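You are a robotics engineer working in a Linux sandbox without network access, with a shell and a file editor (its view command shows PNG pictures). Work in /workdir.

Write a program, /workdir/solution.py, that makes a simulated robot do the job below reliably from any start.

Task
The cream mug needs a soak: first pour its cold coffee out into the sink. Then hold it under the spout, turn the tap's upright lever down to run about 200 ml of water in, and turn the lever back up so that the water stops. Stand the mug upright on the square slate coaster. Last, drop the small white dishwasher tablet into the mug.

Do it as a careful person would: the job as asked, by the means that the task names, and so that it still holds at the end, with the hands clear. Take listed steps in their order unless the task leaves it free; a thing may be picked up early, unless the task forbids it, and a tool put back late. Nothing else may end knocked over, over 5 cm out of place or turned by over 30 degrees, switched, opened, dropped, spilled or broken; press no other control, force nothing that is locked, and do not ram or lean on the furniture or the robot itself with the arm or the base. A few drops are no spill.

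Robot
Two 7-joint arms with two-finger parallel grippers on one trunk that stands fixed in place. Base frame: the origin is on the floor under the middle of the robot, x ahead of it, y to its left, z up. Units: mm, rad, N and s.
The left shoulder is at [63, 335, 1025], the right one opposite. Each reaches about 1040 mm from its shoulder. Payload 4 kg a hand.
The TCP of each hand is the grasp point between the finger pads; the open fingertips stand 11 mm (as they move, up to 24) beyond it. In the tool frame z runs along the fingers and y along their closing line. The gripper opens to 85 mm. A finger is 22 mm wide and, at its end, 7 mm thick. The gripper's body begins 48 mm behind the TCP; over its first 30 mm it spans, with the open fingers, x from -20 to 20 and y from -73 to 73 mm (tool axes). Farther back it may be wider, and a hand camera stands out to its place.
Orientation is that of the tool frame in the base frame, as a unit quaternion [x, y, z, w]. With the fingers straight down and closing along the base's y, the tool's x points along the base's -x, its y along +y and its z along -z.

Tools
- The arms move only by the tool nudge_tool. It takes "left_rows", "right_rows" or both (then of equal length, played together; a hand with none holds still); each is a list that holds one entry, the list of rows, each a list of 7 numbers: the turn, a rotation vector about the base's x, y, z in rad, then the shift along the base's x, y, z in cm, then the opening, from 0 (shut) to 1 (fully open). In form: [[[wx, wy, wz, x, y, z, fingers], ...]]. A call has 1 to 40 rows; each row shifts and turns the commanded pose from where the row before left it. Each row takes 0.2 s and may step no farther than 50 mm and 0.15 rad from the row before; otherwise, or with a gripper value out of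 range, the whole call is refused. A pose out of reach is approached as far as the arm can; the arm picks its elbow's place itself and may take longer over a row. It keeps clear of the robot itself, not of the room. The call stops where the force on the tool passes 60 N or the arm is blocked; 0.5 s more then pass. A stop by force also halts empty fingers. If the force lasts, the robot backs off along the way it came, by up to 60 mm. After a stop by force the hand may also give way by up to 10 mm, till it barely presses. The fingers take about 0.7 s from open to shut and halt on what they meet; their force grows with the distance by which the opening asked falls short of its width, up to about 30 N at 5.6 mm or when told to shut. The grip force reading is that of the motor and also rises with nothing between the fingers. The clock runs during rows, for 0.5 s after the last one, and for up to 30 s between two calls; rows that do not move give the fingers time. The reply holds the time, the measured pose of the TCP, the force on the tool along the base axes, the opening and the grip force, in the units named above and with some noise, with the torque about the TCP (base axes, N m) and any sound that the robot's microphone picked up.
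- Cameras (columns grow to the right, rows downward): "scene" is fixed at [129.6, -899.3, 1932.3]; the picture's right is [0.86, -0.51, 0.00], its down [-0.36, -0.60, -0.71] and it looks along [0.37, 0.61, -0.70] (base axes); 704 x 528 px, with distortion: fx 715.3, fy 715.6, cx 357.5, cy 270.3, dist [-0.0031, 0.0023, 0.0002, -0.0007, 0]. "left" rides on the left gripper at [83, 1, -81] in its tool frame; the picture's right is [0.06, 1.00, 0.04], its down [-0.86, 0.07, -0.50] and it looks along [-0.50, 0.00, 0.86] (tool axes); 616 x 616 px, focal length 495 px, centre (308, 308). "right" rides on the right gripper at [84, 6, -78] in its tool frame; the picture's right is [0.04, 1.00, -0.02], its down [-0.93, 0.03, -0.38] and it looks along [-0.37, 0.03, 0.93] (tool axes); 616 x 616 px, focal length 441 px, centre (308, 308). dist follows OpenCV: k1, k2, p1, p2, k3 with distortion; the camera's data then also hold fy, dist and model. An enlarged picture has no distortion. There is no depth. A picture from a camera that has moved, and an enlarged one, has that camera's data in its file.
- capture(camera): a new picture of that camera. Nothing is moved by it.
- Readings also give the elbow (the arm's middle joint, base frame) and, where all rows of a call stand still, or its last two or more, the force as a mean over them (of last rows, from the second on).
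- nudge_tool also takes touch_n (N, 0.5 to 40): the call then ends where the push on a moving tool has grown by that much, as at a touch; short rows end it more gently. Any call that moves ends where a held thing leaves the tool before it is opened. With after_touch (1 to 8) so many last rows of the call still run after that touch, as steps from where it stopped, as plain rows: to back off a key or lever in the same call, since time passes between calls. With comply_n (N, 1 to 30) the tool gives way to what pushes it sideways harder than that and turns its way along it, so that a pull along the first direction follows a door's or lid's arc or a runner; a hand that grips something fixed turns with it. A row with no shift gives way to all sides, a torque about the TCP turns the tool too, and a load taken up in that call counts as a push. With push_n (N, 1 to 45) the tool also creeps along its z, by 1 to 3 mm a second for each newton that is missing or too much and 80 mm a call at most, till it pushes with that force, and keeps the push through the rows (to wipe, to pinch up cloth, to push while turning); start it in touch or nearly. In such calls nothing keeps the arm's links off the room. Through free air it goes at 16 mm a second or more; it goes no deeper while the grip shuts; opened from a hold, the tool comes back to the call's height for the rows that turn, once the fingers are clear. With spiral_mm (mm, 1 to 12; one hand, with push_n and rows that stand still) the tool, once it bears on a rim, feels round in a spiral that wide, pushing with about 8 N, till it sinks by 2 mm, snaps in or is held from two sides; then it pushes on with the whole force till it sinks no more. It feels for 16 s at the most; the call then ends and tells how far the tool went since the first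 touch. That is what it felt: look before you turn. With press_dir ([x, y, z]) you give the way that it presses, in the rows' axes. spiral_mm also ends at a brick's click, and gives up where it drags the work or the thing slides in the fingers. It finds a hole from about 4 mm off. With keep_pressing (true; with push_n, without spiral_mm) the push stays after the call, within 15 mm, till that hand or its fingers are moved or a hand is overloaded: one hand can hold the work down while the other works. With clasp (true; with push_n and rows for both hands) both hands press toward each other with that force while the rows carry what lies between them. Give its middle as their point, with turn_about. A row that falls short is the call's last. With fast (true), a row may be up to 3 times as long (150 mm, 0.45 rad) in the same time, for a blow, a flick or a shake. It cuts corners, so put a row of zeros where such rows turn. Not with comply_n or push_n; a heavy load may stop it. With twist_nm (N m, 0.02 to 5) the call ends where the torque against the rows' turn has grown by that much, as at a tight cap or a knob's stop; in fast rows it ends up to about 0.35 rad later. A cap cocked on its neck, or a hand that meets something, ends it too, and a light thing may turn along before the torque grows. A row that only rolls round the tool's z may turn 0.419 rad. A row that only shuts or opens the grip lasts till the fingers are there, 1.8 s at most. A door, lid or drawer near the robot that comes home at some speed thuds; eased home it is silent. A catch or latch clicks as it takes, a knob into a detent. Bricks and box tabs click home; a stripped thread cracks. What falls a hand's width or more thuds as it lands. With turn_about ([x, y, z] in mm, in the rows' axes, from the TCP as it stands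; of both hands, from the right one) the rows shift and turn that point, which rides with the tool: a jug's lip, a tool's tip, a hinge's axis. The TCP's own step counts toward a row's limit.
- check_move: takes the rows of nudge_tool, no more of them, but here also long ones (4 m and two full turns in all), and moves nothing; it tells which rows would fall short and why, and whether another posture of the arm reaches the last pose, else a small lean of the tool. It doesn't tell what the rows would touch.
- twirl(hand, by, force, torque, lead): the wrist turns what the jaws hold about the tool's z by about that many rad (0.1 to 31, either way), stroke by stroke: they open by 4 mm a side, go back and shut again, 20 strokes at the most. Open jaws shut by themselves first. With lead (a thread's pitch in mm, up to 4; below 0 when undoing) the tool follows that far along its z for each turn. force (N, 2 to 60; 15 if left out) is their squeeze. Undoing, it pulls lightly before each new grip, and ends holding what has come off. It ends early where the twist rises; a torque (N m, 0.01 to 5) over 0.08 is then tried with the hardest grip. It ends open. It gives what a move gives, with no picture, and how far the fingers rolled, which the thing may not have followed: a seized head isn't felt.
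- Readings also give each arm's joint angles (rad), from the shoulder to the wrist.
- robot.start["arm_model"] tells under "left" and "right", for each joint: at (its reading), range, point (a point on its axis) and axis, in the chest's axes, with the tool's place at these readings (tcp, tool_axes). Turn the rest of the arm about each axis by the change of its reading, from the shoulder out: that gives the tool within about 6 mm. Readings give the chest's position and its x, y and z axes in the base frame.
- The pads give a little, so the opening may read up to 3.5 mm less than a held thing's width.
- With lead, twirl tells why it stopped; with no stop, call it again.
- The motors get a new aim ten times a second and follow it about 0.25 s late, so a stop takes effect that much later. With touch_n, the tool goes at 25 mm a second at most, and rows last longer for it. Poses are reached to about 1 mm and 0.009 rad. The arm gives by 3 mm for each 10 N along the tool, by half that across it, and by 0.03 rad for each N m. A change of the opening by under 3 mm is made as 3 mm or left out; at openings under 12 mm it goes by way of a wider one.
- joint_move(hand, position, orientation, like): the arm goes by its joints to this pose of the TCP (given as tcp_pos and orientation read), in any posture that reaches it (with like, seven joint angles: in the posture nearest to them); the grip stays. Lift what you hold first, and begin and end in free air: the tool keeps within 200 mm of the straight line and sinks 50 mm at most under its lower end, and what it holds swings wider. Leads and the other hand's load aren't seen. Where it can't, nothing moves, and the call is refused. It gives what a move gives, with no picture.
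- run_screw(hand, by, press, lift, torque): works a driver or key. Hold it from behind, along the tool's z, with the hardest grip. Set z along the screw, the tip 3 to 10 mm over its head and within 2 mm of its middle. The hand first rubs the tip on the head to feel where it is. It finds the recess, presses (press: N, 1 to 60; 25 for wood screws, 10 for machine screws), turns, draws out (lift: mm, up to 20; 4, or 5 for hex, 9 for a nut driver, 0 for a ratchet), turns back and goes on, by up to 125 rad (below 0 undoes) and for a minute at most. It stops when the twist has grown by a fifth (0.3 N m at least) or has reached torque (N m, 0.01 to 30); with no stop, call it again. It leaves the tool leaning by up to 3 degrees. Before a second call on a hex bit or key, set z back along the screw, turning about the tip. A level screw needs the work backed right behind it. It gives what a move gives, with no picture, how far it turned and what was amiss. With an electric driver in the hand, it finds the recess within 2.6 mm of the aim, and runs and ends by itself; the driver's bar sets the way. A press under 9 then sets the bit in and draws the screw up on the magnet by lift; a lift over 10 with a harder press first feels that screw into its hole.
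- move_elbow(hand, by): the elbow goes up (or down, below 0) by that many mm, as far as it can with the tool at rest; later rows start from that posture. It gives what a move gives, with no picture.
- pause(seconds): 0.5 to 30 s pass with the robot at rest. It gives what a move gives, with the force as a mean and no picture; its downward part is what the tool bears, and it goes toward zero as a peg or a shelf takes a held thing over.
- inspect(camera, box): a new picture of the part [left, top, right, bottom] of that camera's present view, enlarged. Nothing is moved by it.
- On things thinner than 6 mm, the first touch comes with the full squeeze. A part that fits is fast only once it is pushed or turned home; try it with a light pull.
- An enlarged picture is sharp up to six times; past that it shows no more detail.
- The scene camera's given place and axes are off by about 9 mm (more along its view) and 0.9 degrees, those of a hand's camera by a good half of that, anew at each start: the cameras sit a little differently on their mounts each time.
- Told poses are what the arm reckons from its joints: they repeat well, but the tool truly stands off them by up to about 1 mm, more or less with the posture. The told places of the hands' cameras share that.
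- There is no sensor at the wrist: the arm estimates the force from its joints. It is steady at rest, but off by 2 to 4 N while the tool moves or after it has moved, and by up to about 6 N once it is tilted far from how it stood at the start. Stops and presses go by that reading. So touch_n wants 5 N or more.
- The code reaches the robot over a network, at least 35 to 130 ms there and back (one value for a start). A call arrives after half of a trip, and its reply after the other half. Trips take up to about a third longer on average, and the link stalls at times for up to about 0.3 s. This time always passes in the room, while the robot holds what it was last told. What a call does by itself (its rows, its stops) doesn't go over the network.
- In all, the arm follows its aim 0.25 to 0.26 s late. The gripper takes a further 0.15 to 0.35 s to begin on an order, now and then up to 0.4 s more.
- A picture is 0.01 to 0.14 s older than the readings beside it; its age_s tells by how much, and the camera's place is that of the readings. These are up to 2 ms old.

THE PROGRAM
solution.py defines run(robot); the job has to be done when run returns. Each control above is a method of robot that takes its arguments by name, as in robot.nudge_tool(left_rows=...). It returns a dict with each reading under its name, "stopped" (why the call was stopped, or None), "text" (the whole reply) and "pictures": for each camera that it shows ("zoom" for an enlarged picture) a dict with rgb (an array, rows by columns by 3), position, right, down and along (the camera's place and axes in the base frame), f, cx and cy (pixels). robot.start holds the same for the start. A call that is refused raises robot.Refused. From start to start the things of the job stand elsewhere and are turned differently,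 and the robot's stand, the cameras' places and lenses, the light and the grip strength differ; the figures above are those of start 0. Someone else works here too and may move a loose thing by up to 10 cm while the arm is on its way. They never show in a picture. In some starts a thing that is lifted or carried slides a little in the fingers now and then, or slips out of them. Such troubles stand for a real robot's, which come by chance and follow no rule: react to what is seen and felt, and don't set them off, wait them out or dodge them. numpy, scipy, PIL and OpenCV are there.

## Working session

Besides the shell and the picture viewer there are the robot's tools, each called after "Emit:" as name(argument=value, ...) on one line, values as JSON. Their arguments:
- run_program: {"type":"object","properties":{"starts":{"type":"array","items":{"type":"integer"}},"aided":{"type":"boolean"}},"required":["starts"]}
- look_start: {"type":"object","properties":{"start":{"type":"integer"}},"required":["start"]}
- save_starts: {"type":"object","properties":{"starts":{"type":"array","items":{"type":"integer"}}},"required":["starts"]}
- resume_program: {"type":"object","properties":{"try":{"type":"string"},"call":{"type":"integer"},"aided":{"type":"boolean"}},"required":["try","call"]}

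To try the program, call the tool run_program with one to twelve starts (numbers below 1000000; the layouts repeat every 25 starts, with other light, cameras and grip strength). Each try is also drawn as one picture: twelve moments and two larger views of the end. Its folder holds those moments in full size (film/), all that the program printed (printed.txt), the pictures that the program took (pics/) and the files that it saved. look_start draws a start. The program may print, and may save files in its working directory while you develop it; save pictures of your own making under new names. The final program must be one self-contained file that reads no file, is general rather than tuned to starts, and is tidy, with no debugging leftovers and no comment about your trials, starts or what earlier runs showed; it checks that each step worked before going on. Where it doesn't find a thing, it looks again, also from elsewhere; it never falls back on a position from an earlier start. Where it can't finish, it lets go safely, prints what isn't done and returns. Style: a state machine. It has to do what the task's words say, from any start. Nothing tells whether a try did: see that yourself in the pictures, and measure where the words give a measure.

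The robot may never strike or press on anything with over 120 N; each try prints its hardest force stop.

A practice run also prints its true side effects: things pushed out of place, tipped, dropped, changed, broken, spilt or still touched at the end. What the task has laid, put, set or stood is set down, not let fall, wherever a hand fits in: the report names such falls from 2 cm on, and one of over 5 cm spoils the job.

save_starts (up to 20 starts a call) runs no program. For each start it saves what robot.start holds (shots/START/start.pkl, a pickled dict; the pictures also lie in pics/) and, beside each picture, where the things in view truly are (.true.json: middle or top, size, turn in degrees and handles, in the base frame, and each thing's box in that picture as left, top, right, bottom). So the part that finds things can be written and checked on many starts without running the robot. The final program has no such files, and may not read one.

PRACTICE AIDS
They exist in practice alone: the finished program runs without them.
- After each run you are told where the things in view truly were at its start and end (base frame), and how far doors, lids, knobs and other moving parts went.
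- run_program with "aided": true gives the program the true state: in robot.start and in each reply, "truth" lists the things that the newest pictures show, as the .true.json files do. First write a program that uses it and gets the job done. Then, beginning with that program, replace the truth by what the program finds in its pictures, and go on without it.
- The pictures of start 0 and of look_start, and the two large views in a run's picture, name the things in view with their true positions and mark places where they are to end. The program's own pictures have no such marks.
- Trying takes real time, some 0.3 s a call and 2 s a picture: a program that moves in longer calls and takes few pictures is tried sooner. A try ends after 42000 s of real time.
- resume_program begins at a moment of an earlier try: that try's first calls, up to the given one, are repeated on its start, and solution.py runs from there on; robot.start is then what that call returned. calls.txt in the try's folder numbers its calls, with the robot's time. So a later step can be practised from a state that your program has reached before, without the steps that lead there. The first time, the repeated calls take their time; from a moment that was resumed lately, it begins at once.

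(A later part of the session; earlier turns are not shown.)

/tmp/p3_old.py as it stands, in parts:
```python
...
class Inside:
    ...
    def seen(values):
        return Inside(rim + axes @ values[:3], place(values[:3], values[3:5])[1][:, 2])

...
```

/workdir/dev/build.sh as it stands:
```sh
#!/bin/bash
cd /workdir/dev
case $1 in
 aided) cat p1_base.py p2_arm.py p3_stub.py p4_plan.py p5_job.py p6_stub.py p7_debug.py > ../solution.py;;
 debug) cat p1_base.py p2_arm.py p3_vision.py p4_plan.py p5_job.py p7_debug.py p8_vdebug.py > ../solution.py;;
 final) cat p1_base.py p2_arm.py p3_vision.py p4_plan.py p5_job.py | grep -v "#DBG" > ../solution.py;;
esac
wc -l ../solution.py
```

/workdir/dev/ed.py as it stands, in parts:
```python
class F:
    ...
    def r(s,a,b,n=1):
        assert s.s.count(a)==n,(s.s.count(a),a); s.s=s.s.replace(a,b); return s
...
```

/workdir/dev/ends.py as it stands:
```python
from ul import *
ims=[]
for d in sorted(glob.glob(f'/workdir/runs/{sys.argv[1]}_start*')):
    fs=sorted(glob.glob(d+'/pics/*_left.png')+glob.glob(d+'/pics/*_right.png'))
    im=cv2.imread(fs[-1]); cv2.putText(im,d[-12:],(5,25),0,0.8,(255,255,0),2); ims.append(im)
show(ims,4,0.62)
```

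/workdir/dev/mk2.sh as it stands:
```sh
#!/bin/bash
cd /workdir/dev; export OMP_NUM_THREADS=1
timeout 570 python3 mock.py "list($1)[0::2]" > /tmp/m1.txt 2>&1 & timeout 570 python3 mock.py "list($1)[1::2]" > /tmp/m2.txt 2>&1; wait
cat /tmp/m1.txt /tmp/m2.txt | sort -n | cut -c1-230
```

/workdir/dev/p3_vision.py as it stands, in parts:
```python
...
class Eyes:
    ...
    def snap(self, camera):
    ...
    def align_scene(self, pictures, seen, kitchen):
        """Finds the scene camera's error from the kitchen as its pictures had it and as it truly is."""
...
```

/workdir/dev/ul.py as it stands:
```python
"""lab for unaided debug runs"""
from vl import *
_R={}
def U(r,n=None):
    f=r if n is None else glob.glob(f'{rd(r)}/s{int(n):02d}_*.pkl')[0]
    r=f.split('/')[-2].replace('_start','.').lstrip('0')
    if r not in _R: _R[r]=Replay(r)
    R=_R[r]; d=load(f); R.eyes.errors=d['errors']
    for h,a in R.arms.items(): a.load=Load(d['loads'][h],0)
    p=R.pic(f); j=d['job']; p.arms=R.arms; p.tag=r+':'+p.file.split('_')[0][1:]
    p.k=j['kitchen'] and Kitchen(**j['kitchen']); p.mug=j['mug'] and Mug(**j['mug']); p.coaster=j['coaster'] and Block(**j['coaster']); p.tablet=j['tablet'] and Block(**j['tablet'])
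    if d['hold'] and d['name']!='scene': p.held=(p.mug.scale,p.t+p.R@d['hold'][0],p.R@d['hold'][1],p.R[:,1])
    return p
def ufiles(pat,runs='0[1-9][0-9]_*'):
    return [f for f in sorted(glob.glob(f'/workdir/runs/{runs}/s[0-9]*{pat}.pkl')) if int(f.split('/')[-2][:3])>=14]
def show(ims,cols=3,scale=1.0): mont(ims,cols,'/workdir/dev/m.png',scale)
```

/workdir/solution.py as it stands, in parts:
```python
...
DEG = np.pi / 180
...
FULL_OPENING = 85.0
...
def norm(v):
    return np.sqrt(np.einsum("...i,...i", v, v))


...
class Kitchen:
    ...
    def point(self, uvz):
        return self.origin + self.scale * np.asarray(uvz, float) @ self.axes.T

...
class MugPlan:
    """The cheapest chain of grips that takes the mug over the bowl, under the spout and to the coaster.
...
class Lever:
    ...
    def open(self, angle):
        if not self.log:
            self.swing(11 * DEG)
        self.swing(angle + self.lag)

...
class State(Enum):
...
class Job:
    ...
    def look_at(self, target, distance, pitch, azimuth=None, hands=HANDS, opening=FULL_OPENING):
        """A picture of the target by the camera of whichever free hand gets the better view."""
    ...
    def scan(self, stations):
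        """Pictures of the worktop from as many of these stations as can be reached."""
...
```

```bash
cd /workdir/dev && cat a1.py && cat ed.py && grep -n "class Eyes" -A75 p3_vision.py
```

```text
from ul import *
def num(f): return int(f.split('/')[-1].split('_')[0][1:])
for d in sorted(glob.glob('/workdir/runs/02[5-7]*'))[int(sys.argv[1])::2]:
    r=d.split('/')[-1].replace('_start','.').lstrip('0'); R=Replay(r)
    fs=sorted(glob.glob(d+'/s*_scene_*.pkl'),key=num)
    rough=Kitchen(**load(fs[1])['job']['kitchen']); j=load(fs[2])['job']; k=Kitchen(**j['kitchen'])
    T=truth(int(r.split('.')[1])%25); out=[]
    for use in ([1],[0,1],[0,1,2]):
        R.eyes.errors['scene']=np.zeros(6)
        ps=[R.pic(fs[i]) for i in use]; R.eyes.align_scene(ps,rough,k)
        c=Block(**j['coaster']); qs=[R.pic(f) for f in fs[:5]]
        s=find_coaster(qs,k,c); t=j['tablet'] and find_tablet(qs,k,Block(**j['tablet']))
        out.append((s and round(float(norm((s.top-c.top)[:2]))), t and round(float(norm((t.top-j['tablet']['top'])[:2])))))
    f=sorted(glob.glob(d+'/s*t_drop_tablet-see_mug.pkl'),key=num)[0]; p=U(f); m=find_mug([p],p.k,p.mug)
    print(r,out,'mug by hand alone',m and (m.foot-p.mug.foot).round(),flush=True)
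class F:
    def __init__(s,p): s.p=f'/workdir/dev/{p}.py'; s.s=open(s.p).read()
    def r(s,a,b,n=1):
        assert s.s.count(a)==n,(s.s.count(a),a); s.s=s.s.replace(a,b); return s
    def cut(s,a,b,new):
        i=s.s.index(a); j=s.s.index(b,i) if b else len(s.s); s.s=s.s[:i]+new+s.s[j:]; return s
    def __enter__(s): return s
    def __exit__(s,t,*a):
        if t is None: open(s.p,'w').write(s.s)
268:class Eyes:
269-    """Takes the pictures. It masks the robot in them and corrects for how each camera sits off its told pose."""
270-    HAND_SPREAD = (4.5, 4.5, 4.5, 0.005, 0.005, 0.005)
271-
272-    def __init__(self, link, arms):
273-        self.link, self.arms = link, arms
274-        self.errors = {camera: np.zeros(6) for camera in (*HANDS, "scene")}
275-        self.mounts = {}
276-        for hand, arm in arms.items():
277-            picture = Picture(link.call("capture", camera=hand)["pictures"][hand])
278-            self.mounts[hand] = Mount((picture.position - arm.tcp) @ arm.axes, arm.axes.T @ picture.axes)
279-
280-    def snap(self, camera):
281-        picture = Picture(self.link.call("capture", camera=camera)["pictures"][camera], camera)
282-        picture.correct(self.errors[camera])
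283-        disc, bodies = heading(np.arange(12) * np.pi / 6) @ picture.axes.T, []
284-        for hand, arm in self.arms.items():
285-            if hand == picture.camera:
286-                picture.pads = arm.tcp + pad_outline(arm.opening) @ arm.axes.T
287-            else:
288-                bodies += [ball[:3] + (ball[3] + 8) * disc for ball in arm.present_balls()]
289-            bodies += [arm.tcp + body @ arm.axes.T for body in finger_bodies(arm.opening)]
290-            if len(arm.load.balls):
291-                bodies.append(np.vstack([ball[:3] + ball[3] * disc for ball in placed(arm.pose, arm.load.balls)]))
292-        return picture.without(bodies)
293-
294-    @staticmethod
295-    def as_seen(outline, picture, error):
296-        """Where the outline seems to be for a camera with this error."""
297-        local = ((outline - picture.position) @ picture.axes - error[:3]) @ rotation(error[3:])
298-        return picture.position + local @ picture.axes.T
299-
300-    def pad_error(self, pictures):
301-        """A hand camera's error as far as the sight of its own finger pads tells it."""
302-        shifts = combinations(np.arange(-13, 13.1, 1), np.arange(-14, 14.1, 1), np.arange(-15, 16, 2.5)).T
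303-        scores = sum(plainness(p.match(p.pads - (shifts @ p.axes.T)[:, None, None], 3)) for p in pictures)
304-        shift = shifts[np.argmax(scores - 0.0003 * norm(shifts) ** 2)]
305-        return fit(pictures, lambda error, p: self.as_seen(p.pads, p, error), np.zeros(6), self.HAND_SPREAD,
306-                   start=np.append(shift, np.zeros(3)))
307-
308-    def measure_kitchen(self, pictures, guess):
309-        """Fits the sink and both hand cameras' errors to these pictures; None if they don't show the sink."""
310-        bare = [picture.without([], picture.whole) for picture in pictures]
311-        errors = {hand: self.pad_error([p for p in bare if p.camera == hand]) for hand in HANDS}
312-
313-        def kitchen_at(values):
314-            origin = guess.origin + values[:3] + Kitchen.HEIGHT * values[4] * UP
315-            return Kitchen(origin, guess.yaw + values[3], guess.scale + values[4])
316-
317-        def outline(values, picture):
318-            strokes = picture.pads if picture in bare else sink_outline(kitchen_at(values), picture)
319-            return self.as_seen(strokes, picture, np.reshape(values[5:], (2, 6))[HANDS.index(picture.camera)])
320-
321-        def start(growth):
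322-            tries = combinations(*[np.arange(-56, 57, 8)] * 2, (-7, 7), (-DEG, DEG), [growth]).T
323-            outlines = np.array([kitchen_at(values).point(SINK_STROKES[:136:2]) for values in tries])
324-            scores = sum(plainness(p.match(self.as_seen(outlines, p, errors[p.camera]), 4)) for p in pictures)
325-            return np.concatenate([tries[np.argmax(scores)], *errors.values()])
326-
327-        def score(values):
328-            return sum(plainness(p.match(outline(values, p), 1), 0.3) for p in pictures + bare)
329-
330-        fits = [fit(pictures + bare, outline, np.zeros(17), (40, 40, 5, 0.05, 0.05, *self.HAND_SPREAD * 2),
331-                    (8, 5, 3, 2.5, 2, 2), start(growth)) for growth in np.linspace(-0.06, 0.06, 9)]
332-        note('fits', [(round(100 * v[4], 1), round(v[2]), round(float(sum(plainness(p.match(outline(v, p), 1), 0.3) for p in pictures + bare)), 2)) for v in fits]) #DBG
333-        values = max(fits, key=score)
334-        note('kitchen', [round(float(plainness(p.match(outline(values, p), 2), 0.3)), 2) for p in pictures + bare], values) #DBG
335-        if np.median([plainness(p.match(outline(values, p), 2), 0.3) for p in pictures]) < 0.5:
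336-            return None
337-        for hand, error in zip(HANDS, values[5:].reshape(2, 6)):
338-            self.errors[hand] += error
339-        return kitchen_at(values)
340-
341-    def align_scene(self, pictures, seen, kitchen):
342-        """Finds the scene camera's error from the kitchen as its pictures had it and as it truly is."""
343-        position, axes = pictures[0].position, pictures[0].axes
```

```bash
cd /workdir/dev && cat > e8.py <<'EOF'
from ed import F
with F('p5_job') as f:
    f.r('''        overview, pictures = self.eyes.snap("scene"), []
        for arm, (turn, opening) in itertools.product(self.arms.values(), ((40, 25.0), (5, FULL_OPENING))):
            azimuth = rough.yaw - arm.side * (turn + 12 * (self.setbacks % 3)) * DEG
            pictures.append(self.look_at(rough.point((10, 0, 0)), 560, 30 * DEG, azimuth, [arm.name], opening))
''','''        overviews, pictures = [self.eyes.snap("scene")], []
        for arm in self.arms.values():
            for turn, opening in ((40, 25.0), (5, FULL_OPENING)):
                azimuth = rough.yaw - arm.side * (turn + 12 * (self.setbacks % 3)) * DEG
                pictures.append(self.look_at(rough.point((10, 0, 0)), 560, 30 * DEG, azimuth, [arm.name], opening))
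            overviews.append(self.eyes.snap("scene"))   # the arms hide another part of the sink in each
''')
    f.r('self.eyes.align_scene(overview, rough, kitchen)','self.eyes.align_scene(overviews, rough, kitchen)')
    f.r('self.scan(self.SEARCHES[0]) + [overview]','self.scan(self.SEARCHES[0]) + overviews[:1]')
    f.r('norm(seen.top - known.top) > 14) else known','norm(seen.top - known.top) > 20) else known')
    f.r('''        self.on_coaster = self.tablet_dropped = self.tablet_in = False
''','''        self.placings = 0                   # how often it was stood on the coaster; each time it may be less central
        self.on_coaster = self.tablet_dropped = self.tablet_in = False
''')
    f.r('''        if spot == MugPlan.COASTER:
            return State.CHECK_MUG
''','''        if spot == MugPlan.COASTER:
            self.placings += 1
            return State.CHECK_MUG
''')
    f.r('''        self.on_coaster = not self.has_fallen and norm((self.mug.foot - self.coaster.top)[:2]) < 12
''','''        leeway = np.interp(self.placings, (2, 4), (12, 22))
        self.on_coaster = not self.has_fallen and norm((self.mug.foot - self.coaster.top)[:2]) < leeway
''')
EOF
python3 e8.py && ./build.sh debug && python3 -c "import ast;ast.parse(open('/workdir/solution.py').read())" && grep -n "COASTER_SIZE\|def find_coaster" -A12 p3_vision.py | head -80; python3 ends.py 027
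```

```text
2609 ../solution.py
591:def find_coaster(pictures, kitchen, near=None):
592-    """The coaster: a thin square that differs from the worktop in the same way all round."""
593:    size, found = COASTER_SIZE * kitchen.scale, []
594-    cell = 4 if near else 7
595-    grid = search_grid(kitchen, near and near.top - size[2] * UP, cell)
596-    for box, matches in fit_box(pictures, grid, np.arange(0, 90, 7.5) * DEG, size, cell, 3 if near else 10):
597-        steps = np.array([np.subtract(*(p.tone(box_outline(box.top, box.yaw, size + (rim, rim, 0), p, 8)[:32].mean(1))
598-                                        for rim in (-10, 18))) for p in pictures])
599-        alike = np.clip((steps * unit(median(steps, 1))[:, None]).sum(-1) / 0.06, -1, 1)
600-        scores = np.minimum(matches[:, :32], 0.7) + 0.3 * alike
601-        if is_open_worktop(kitchen, box.top):
602-            plain = plainness(np.vstack([scores, median(scores)]), 0.35 if near else 0.55).max()
603-            found.append((np.nansum(scores - 0.55), plain, box))
604-    note('coaster', bool(near), [(round(a), round(float(b), 2), kitchen.local(c.top).round()) for a, b, c in sorted(found, key=lambda e: -e[0])[:3]]) #DBG
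605-    return surest(found, 0.76)
```

View /workdir/dev/m.png

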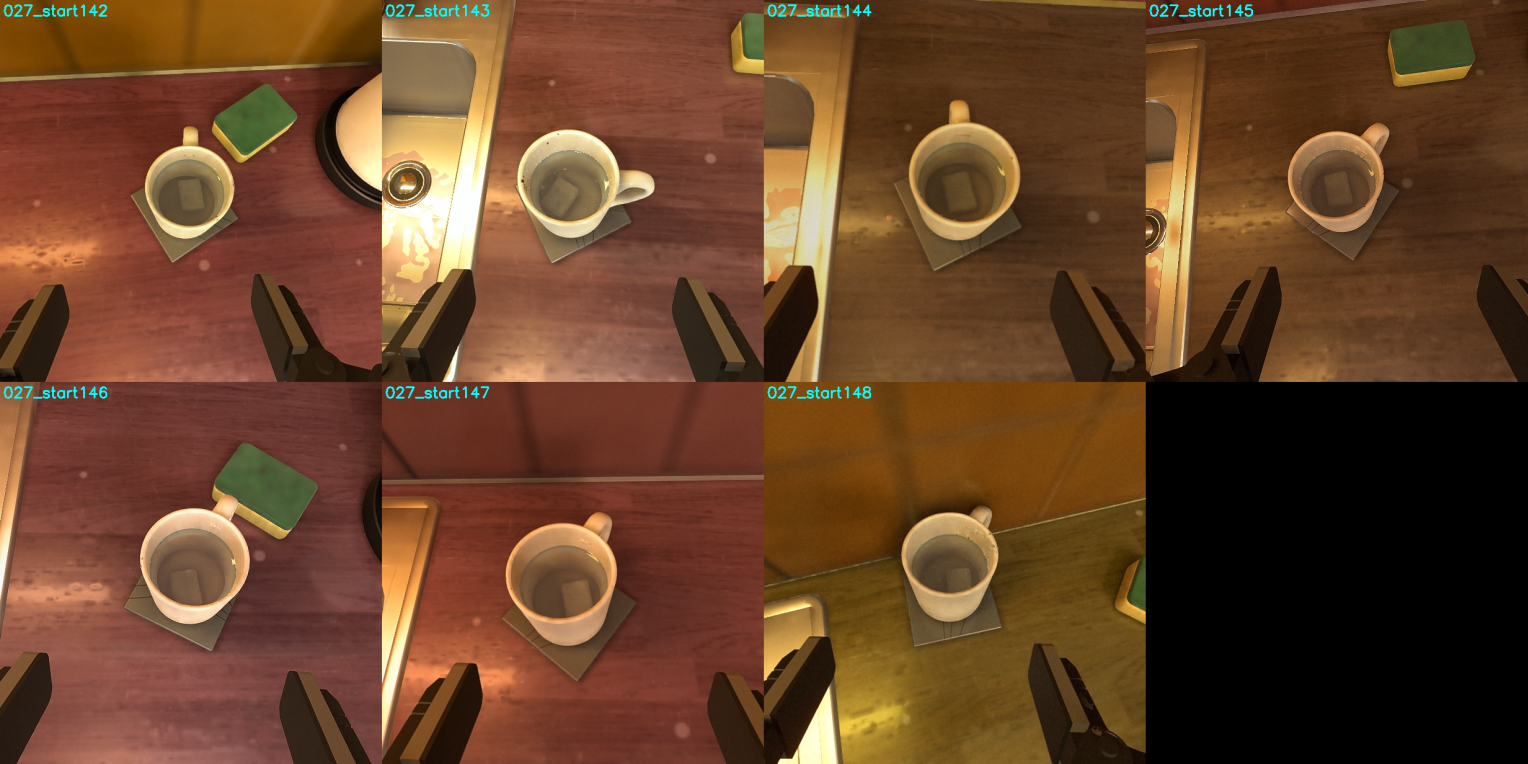

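```bash
cd /workdir/dev && cat p3_stub.py | head -60; ./mk2.sh "[0,5,22,24]" 2>&1 | tail -12; ./build.sh debug
```

```text
TRUE={}
SINK_RIM=(0,0,205)
def note(*a): pass
@dataclass
class Mount:
    position: np.ndarray
    axes: np.ndarray
@dataclass
class Inside:
    rim: np.ndarray
    axis: np.ndarray
    volume: float = None
    is_dark: bool = False
class Pic:
    def without(s,*a): return s
class Eyes:
    def __init__(s,link,arms):
        s.link=link; s.arms=arms; s.mounts={}; TRUE.clear(); TRUE['robot']=link.robot
        for h,a in arms.items():
            c=link.readings['pictures'][h]
            s.mounts[h]=Mount((c['position']-a.tcp)@a.axes,a.axes.T@np.c_[c['right'],c['down'],c['along']])
        for t in link.readings['truth']: TRUE[t['name']]=t
    def snap(s,name):
        for t in s.link.call('capture',camera=name)['truth']: TRUE[t['name']]=t
        return Pic()
    def measure_kitchen(s,pictures,k): return k
    def align_scene(s,*a): pass
def true_kitchen():
    k=TRUE['sink bowl']; return Kitchen(np.array([*k['centre'][:2],k['foot_top_z'][1]]),(k['yaw']+90)*DEG,(k['size'][0]+k['size'][1])/727)
def find_sink(p): return true_kitchen()
def post_bodies(*a): return []
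def mug_bodies(*a): return []
def likely_clutter(k): return [(k.point((110,-680,225)),122.),(k.point((150,-520,33)),70.),(k.point((-240,-790,15)),80.)]
def find_clutter(p,k): return likely_clutter(k)
def find_mug(p,k,near=None):
    m=TRUE['mug']; a=m['yaw']*DEG; c=np.array(m['centre'])-heading(a)*(m['size'][0]-m['size'][1])/2
    return Mug(np.array([c[0],c[1],m['foot_top_z'][0]]),a,k.scale)
def _block(n):
    m=TRUE.get(n); return m and Block(np.array([*m['centre'][:2],m['foot_top_z'][1]]),m['yaw']*DEG,np.array(m['size']))
def find_coaster(p,k,near=None): return _block('slate coaster')
def find_tablet(p,k,near=None): return _block('dishwasher tablet')
def look_into_standing(p,m): return look_into_held(p,1,m.rim)
def look_into_held(p,scale,rim,axis=UP,across=None): return Inside(rim,axis,TRUE['robot'].water)
def holds_tablet(*a): return True
def lever_turn(*a): return TRUE['tap lever']['now']*DEG
def find_lever(p,k,most): return np.zeros(3),min(most,TRUE['tap lever']['now']*DEG)


0 yaw 1 t 251 cpu 12 picks 3 jm 4 br 0 M 3071 gap 27 short 0 water 184 right az 40 pitch 0   The job is done. []
5 yaw 40 t 295 cpu 16 picks 3 jm 5 br 1 M 3205 gap 19 short 0 water 206 left az 40 pitch 0  STAND The job is done. []
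22 yaw 1 t 321 cpu 26 picks 4 jm 5 br 0 M 3016 gap 26 short 0 water 184 right az 43 pitch 0   The job is done. []
24 yaw 43 t 309 cpu 24 picks 3 jm 4 br 1 M 3125 gap 24 short 0 water 206 left az 34 pitch 0  STAND The job is done. []
2609 ../solution.py
```

Emit:
run_program(starts=[149,150,151,152,153,172,155])

```text
start 149: the program ran to its end; ended at 393 s after 172 calls; force stops 0; side effects: none; picture: runs/028_start149/film.png
truly, at the start (base frame, mm): mug middle [674.0, 44.0, 977.0], turned 148.0 degrees; sink bowl middle [612.0, 454.0, 768.0], turned -47.0 degrees; slate coaster middle [842.0, 273.0, 932.0], turned -53.0 degrees; dishwasher tablet middle [906.0, 26.0, 937.0], turned -64.0 degrees
truly, at the end (base frame, mm): mug middle [826.0, 282.0, 984.0], turned 161.0 degrees; sink bowl middle [612.0, 454.0, 768.0], turned -47.0 degrees; slate coaster middle [842.0, 273.0, 932.0], turned -53.0 degrees; soap pump middle [406.0, 897.0, 1116.0], slid to -0.0 (shut 0.0, open 14.0); saucepan lid middle [-39.0, 1081.0, 1046.0], turned -47.0 degrees; saucepan middle [19.0, 1019.0, 979.0], turned -47.0 degrees
truly, parts that move: soap pump slides from 0 (shut) to 14 (open) mm: -0 at the start, -0 to -0 on the way, -0 at the end; tap spout turns from 0 (shut) to 60 (open) degrees: 0 at the start, 0 to 0 on the way, 0 at the end; tap lever turns from 0 (shut) to 40 (open) degrees: 0 at the start, 0 to 14.2 on the way, -0 at the end; kettle switch turns from 0 (shut) to 14 (open) degrees: 0 at the start, 0 to 0 on the way, 0 at the end
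393s SURVEY; PICK_MUG; CARRY_MUG; POUR; CARRY_MUG; SET_DOWN; FILL_STANDING; the hands can't reach spout and lever at once, so the mug stands under the spout; the mug holds 140 ml; FILL_STANDING; the hands can't reach spout and lever at once, so the mug stands under the spout; the mug holds 189 ml; PICK_MUG; CARRY_MUG; SET_DOWN; CHECK_MUG; PICK_TABLET; DROP_TABLET; CHECK_MUG; The job is done.

start 150: the program ran to its end; ended at 390 s after 150 calls; force stops 0; side effects: none; picture: runs/028_start150/film.png
truly, at the start (base frame, mm): mug middle [538.0, -272.0, 937.0], turned -64.0 degrees; sink bowl middle [758.0, 3.0, 735.0], turned -89.0 degrees; slate coaster middle [690.0, -335.0, 893.0], turned -96.0 degrees; dishwasher tablet middle [610.0, -476.0, 898.0], turned -59.0 degrees; dishwasher power button middle [473.0, -444.0, 753.0], slid to -0.0 (shut 0.0, open 2.0); dishwasher program dial middle [465.0, -503.0, 759.0], turned to 0.0 degrees (shut 0.0, open 240.0)
truly, at the end (base frame, mm): mug middle [707.0, -328.0, 943.0], turned 16.0 degrees; sink bowl middle [758.0, 3.0, 735.0], turned -89.0 degrees; slate coaster middle [690.0, -335.0, 893.0], turned -96.0 degrees; dishwasher tablet tray middle [542.0, -782.0, 900.0], turned -116.0 degrees
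truly, parts that move: dishwasher power button slides from 0 (shut) to 2 (open) mm: -0 at the start, -0 to -0 on the way, -0 at the end; dishwasher program dial turns from 0 (shut) to 240 (open) degrees: 0 at the start, 0 to 0 on the way, 0 at the end; tap spout turns from 0 (shut) to 60 (open) degrees: 0 at the start, 0 to 0 on the way, -0 at the end; kettle lid turns from 0 (shut) to 82 (open) degrees: -0 at the start, -0 to -0 on the way, -0 at the end; tap lever turns from 0 (shut) to 40 (open) degrees: 0 at the start, 0 to 15.4 on the way, 0 at the end; soap pump slides from 0 (shut) to 14 (open) mm: -0 at the start, -0 to -0 on the way, -0 at the end; kettle switch turns from 0 (shut) to 14 (open) degrees: -0 at the start, -0 to -0 on the way, -0 at the end
390s SURVEY; PICK_MUG; CARRY_MUG; POUR; CARRY_MUG; FILL; the mug holds 0 ml; the mug holds 197 ml; CARRY_MUG; SET_DOWN; PICK_MUG; CARRY_MUG; SET_DOWN; CHECK_MUG; PICK_TABLET; DROP_TABLET; CHECK_MUG; The job is done.

start 151: the program ran to its end; ended at 353 s after 146 calls; force stops 0; side effects: none; picture: runs/028_start151/film.png
truly, at the start (base frame, mm): mug middle [694.0, -255.0, 936.0], turned -61.0 degrees; sink bowl middle [783.0, 24.0, 737.0], turned -91.0 degrees; slate coaster middle [950.0, -292.0, 893.0], turned -51.0 degrees; dishwasher tablet middle [556.0, -531.0, 898.0], turned -102.0 degrees
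truly, at the end (base frame, mm): mug middle [968.0, -299.0, 942.0], turned -21.0 degrees; sink bowl middle [783.0, 24.0, 737.0], turned -91.0 degrees; slate coaster middle [950.0, -292.0, 893.0], turned -51.0 degrees; dishwasher tablet tray middle [551.0, -748.0, 900.0], turned -90.0 degrees
truly, parts that move: tap spout turns from 0 (shut) to 60 (open) degrees: 0 at the start, 0 to 0 on the way, -0 at the end; kettle lid turns from 0 (shut) to 82 (open) degrees: -0 at the start, -0 to -0 on the way, -0 at the end; kettle switch turns from 0 (shut) to 14 (open) degrees: 0 at the start, 0 to 0 on the way, 0 at the end; tap lever turns from 0 (shut) to 40 (open) degrees: 0 at the start, 0 to 14.4 on the way, 0 at the end
353s SURVEY; PICK_MUG; CARRY_MUG; POUR; CARRY_MUG; FILL; the mug holds 0 ml; the mug holds 198 ml; CARRY_MUG; SET_DOWN; PICK_MUG; CARRY_MUG; SET_DOWN; CHECK_MUG; PICK_TABLET; DROP_TABLET; CHECK_MUG; The job is done.

start 152: the program ran to its end; ended at 320 s after 144 calls; force stops 0; side effects: none; picture: runs/028_start152/film.png
truly, at the start (base frame, mm): mug middle [562.0, -210.0, 984.0], turned -89.0 degrees; sink bowl middle [752.0, 38.0, 774.0], turned -92.0 degrees; slate coaster middle [731.0, -428.0, 937.0], turned -123.0 degrees; dishwasher tablet middle [557.0, -542.0, 943.0], turned 71.0 degrees
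truly, at the end (base frame, mm): mug middle [741.0, -443.0, 989.0], turned -57.0 degrees; sink bowl middle [752.0, 38.0, 774.0], turned -92.0 degrees; slate coaster middle [731.0, -428.0, 938.0], turned -123.0 degrees; dishwasher tablet tray middle [501.0, -770.0, 945.0], turned -118.0 degrees
truly, parts that move: tap spout turns from 0 (shut) to 60 (open) degrees: 0 at the start, 0 to 0 on the way, -0 at the end; soap pump slides from 0 (shut) to 14 (open) mm: -0 at the start, -0 to -0 on the way, -0 at the end; tap lever turns from 0 (shut) to 40 (open) degrees: 0 at the start, 0 to 15.5 on the way, 0 at the end; kettle switch turns from 0 (shut) to 14 (open) degrees: -0 at the start, -0 to -0 on the way, -0 at the end; kettle lid turns from 0 (shut) to 82 (open) degrees: -0 at the start, -0 to -0 on the way, -0 at the end
320s SURVEY; PICK_MUG; CARRY_MUG; POUR; CARRY_MUG; FILL; the mug holds 0 ml; the mug holds 191 ml; CARRY_MUG; SET_DOWN; PICK_MUG; CARRY_MUG; SET_DOWN; CHECK_MUG; PICK_TABLET; DROP_TABLET; CHECK_MUG; The job is done.

start 153: the program ran to its end; ended at 320 s after 140 calls; force stops 0; side effects: none; picture: runs/028_start153/film.png
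truly, at the start (base frame, mm): mug middle [674.0, -147.0, 958.0], turned -59.0 degrees; sink bowl middle [761.0, 129.0, 752.0], turned -84.0 degrees; slate coaster middle [853.0, -277.0, 913.0], turned -152.0 degrees; dishwasher tablet middle [755.0, -477.0, 918.0], turned -136.0 degrees
truly, at the end (base frame, mm): mug middle [868.0, -287.0, 964.0], turned -29.0 degrees; sink bowl middle [761.0, 129.0, 752.0], turned -84.0 degrees; slate coaster middle [853.0, -277.0, 913.0], turned -152.0 degrees; dishwasher tablet tray middle [617.0, -677.0, 920.0], turned -100.0 degrees
truly, parts that move: tap spout turns from 0 (shut) to 60 (open) degrees: 0 at the start, 0 to 0 on the way, -0 at the end; soap pump slides from 0 (shut) to 14 (open) mm: -0 at the start, -0 to -0 on the way, -0 at the end; tap lever turns from 0 (shut) to 40 (open) degrees: 0 at the start, 0 to 13.1 on the way, 0 at the end; kettle lid turns from 0 (shut) to 82 (open) degrees: -0 at the start, -0 to -0 on the way, -0 at the end
320s SURVEY; PICK_MUG; CARRY_MUG; POUR; CARRY_MUG; FILL; the mug holds 0 ml; the mug holds 198 ml; CARRY_MUG; SET_DOWN; PICK_MUG; CARRY_MUG; SET_DOWN; CHECK_MUG; PICK_TABLET; DROP_TABLET; CHECK_MUG; The job is done.

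start 172: the program ran to its end; ended at 435 s after 182 calls; force stops 0; side effects: spilled 34 ml or g; something was spilt; picture: runs/028_start172/film.png
truly, at the start (base frame, mm): mug middle [574.0, -516.0, 933.0], turned -173.0 degrees; sink bowl middle [745.0, 26.0, 733.0], turned -89.0 degrees; slate coaster middle [896.0, -330.0, 889.0], turned -127.0 degrees; dishwasher tablet middle [563.0, -292.0, 894.0], turned -48.0 degrees
truly, at the end (base frame, mm): mug middle [913.0, -332.0, 938.0], turned -25.0 degrees; sink bowl middle [745.0, 26.0, 733.0], turned -89.0 degrees; slate coaster middle [896.0, -330.0, 889.0], turned -127.0 degrees; dishwasher tablet middle [904.0, -317.0, 907.0], turned -78.0 degrees; dishwasher tablet tray middle [535.0, -745.0, 896.0], turned -80.0 degrees
truly, parts that move: tap spout turns from 0 (shut) to 60 (open) degrees: 0 at the start, 0 to 0 on the way, 0 at the end; kettle lid turns from 0 (shut) to 82 (open) degrees: -0 at the start, -0 to -0 on the way, -0 at the end; kettle switch turns from 0 (shut) to 14 (open) degrees: -0 at the start, -0 to -0 on the way, -0 at the end; tap lever turns from 0 (shut) to 40 (open) degrees: 0 at the start, 0 to 14.2 on the way, 0 at the end
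435s SURVEY; PICK_MUG; CARRY_MUG; SET_DOWN; PICK_MUG; CARRY_MUG; POUR; CARRY_MUG; FILL; the mug holds 0 ml; the mug holds 191 ml; CARRY_MUG; SET_DOWN; PICK_MUG; CARRY_MUG; SET_DOWN; CHECK_MUG; PICK_TABLET; the tablet is not where it was seen before; PICK_TABLET; DROP_TABLET; the mug is not where it was seen before; DROP_TABLET; CHECK_MUG; The job is done.

start 155: the program ran to its end; ended at 378 s after 174 calls; force stops 0; side effects: none; picture: runs/028_start155/film.png
truly, at the start (base frame, mm): mug middle [743.0, 28.0, 966.0], turned 18.0 degrees; sink bowl middle [572.0, 485.0, 758.0], turned -50.0 degrees; slate coaster middle [775.0, 284.0, 921.0], turned 32.0 degrees; dishwasher tablet middle [892.0, -166.0, 926.0], turned -141.0 degrees; tap spout middle [693.0, 587.0, 1195.0], turned to 0.0 degrees (shut 0.0, open 60.0)
truly, at the end (base frame, mm): mug middle [792.0, 289.0, 973.0], turned 8.0 degrees; sink bowl middle [572.0, 485.0, 758.0], turned -50.0 degrees; slate coaster middle [775.0, 284.0, 921.0], turned 32.0 degrees; soap pump middle [377.0, 881.0, 1104.0], slid to -0.0 (shut 0.0, open 14.0)
truly, parts that move: tap spout turns from 0 (shut) to 60 (open) degrees: 0 at the start, 0 to 0 on the way, 0 at the end; soap pump slides from 0 (shut) to 14 (open) mm: -0 at the start, -0 to -0 on the way, -0 at the end; dishwasher power button slides from 0 (shut) to 2 (open) mm: -0 at the start, -0 to -0 on the way, -0 at the end; dishwasher program dial turns from 0 (shut) to 240 (open) degrees: 0 at the start, 0 to 0 on the way, 0 at the end; kettle lid turns from 0 (shut) to 82 (open) degrees: -0 at the start, -0 to -0 on the way, -0 at the end; tap lever turns from 0 (shut) to 40 (open) degrees: 0 at the start, 0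 to 14 on the way, 0 at the end; kettle switch turns from 0 (shut) to 14 (open) degrees: 0 at the start, 0 to 0 on the way, 0 at the end
378s SURVEY; PICK_MUG; CARRY_MUG; POUR; CARRY_MUG; SET_DOWN; FILL_STANDING; the hands can't reach spout and lever at once, so the mug stands under the spout; the mug holds 138 ml; FILL_STANDING; the hands can't reach spout and lever at once, so the mug stands under the spout; the mug holds 195 ml; PICK_MUG; CARRY_MUG; SET_DOWN; CHECK_MUG; PICK_TABLET; DROP_TABLET; the mug is not where it was seen before; DROP_TABLET; CHECK_MUG; The job is done.
```

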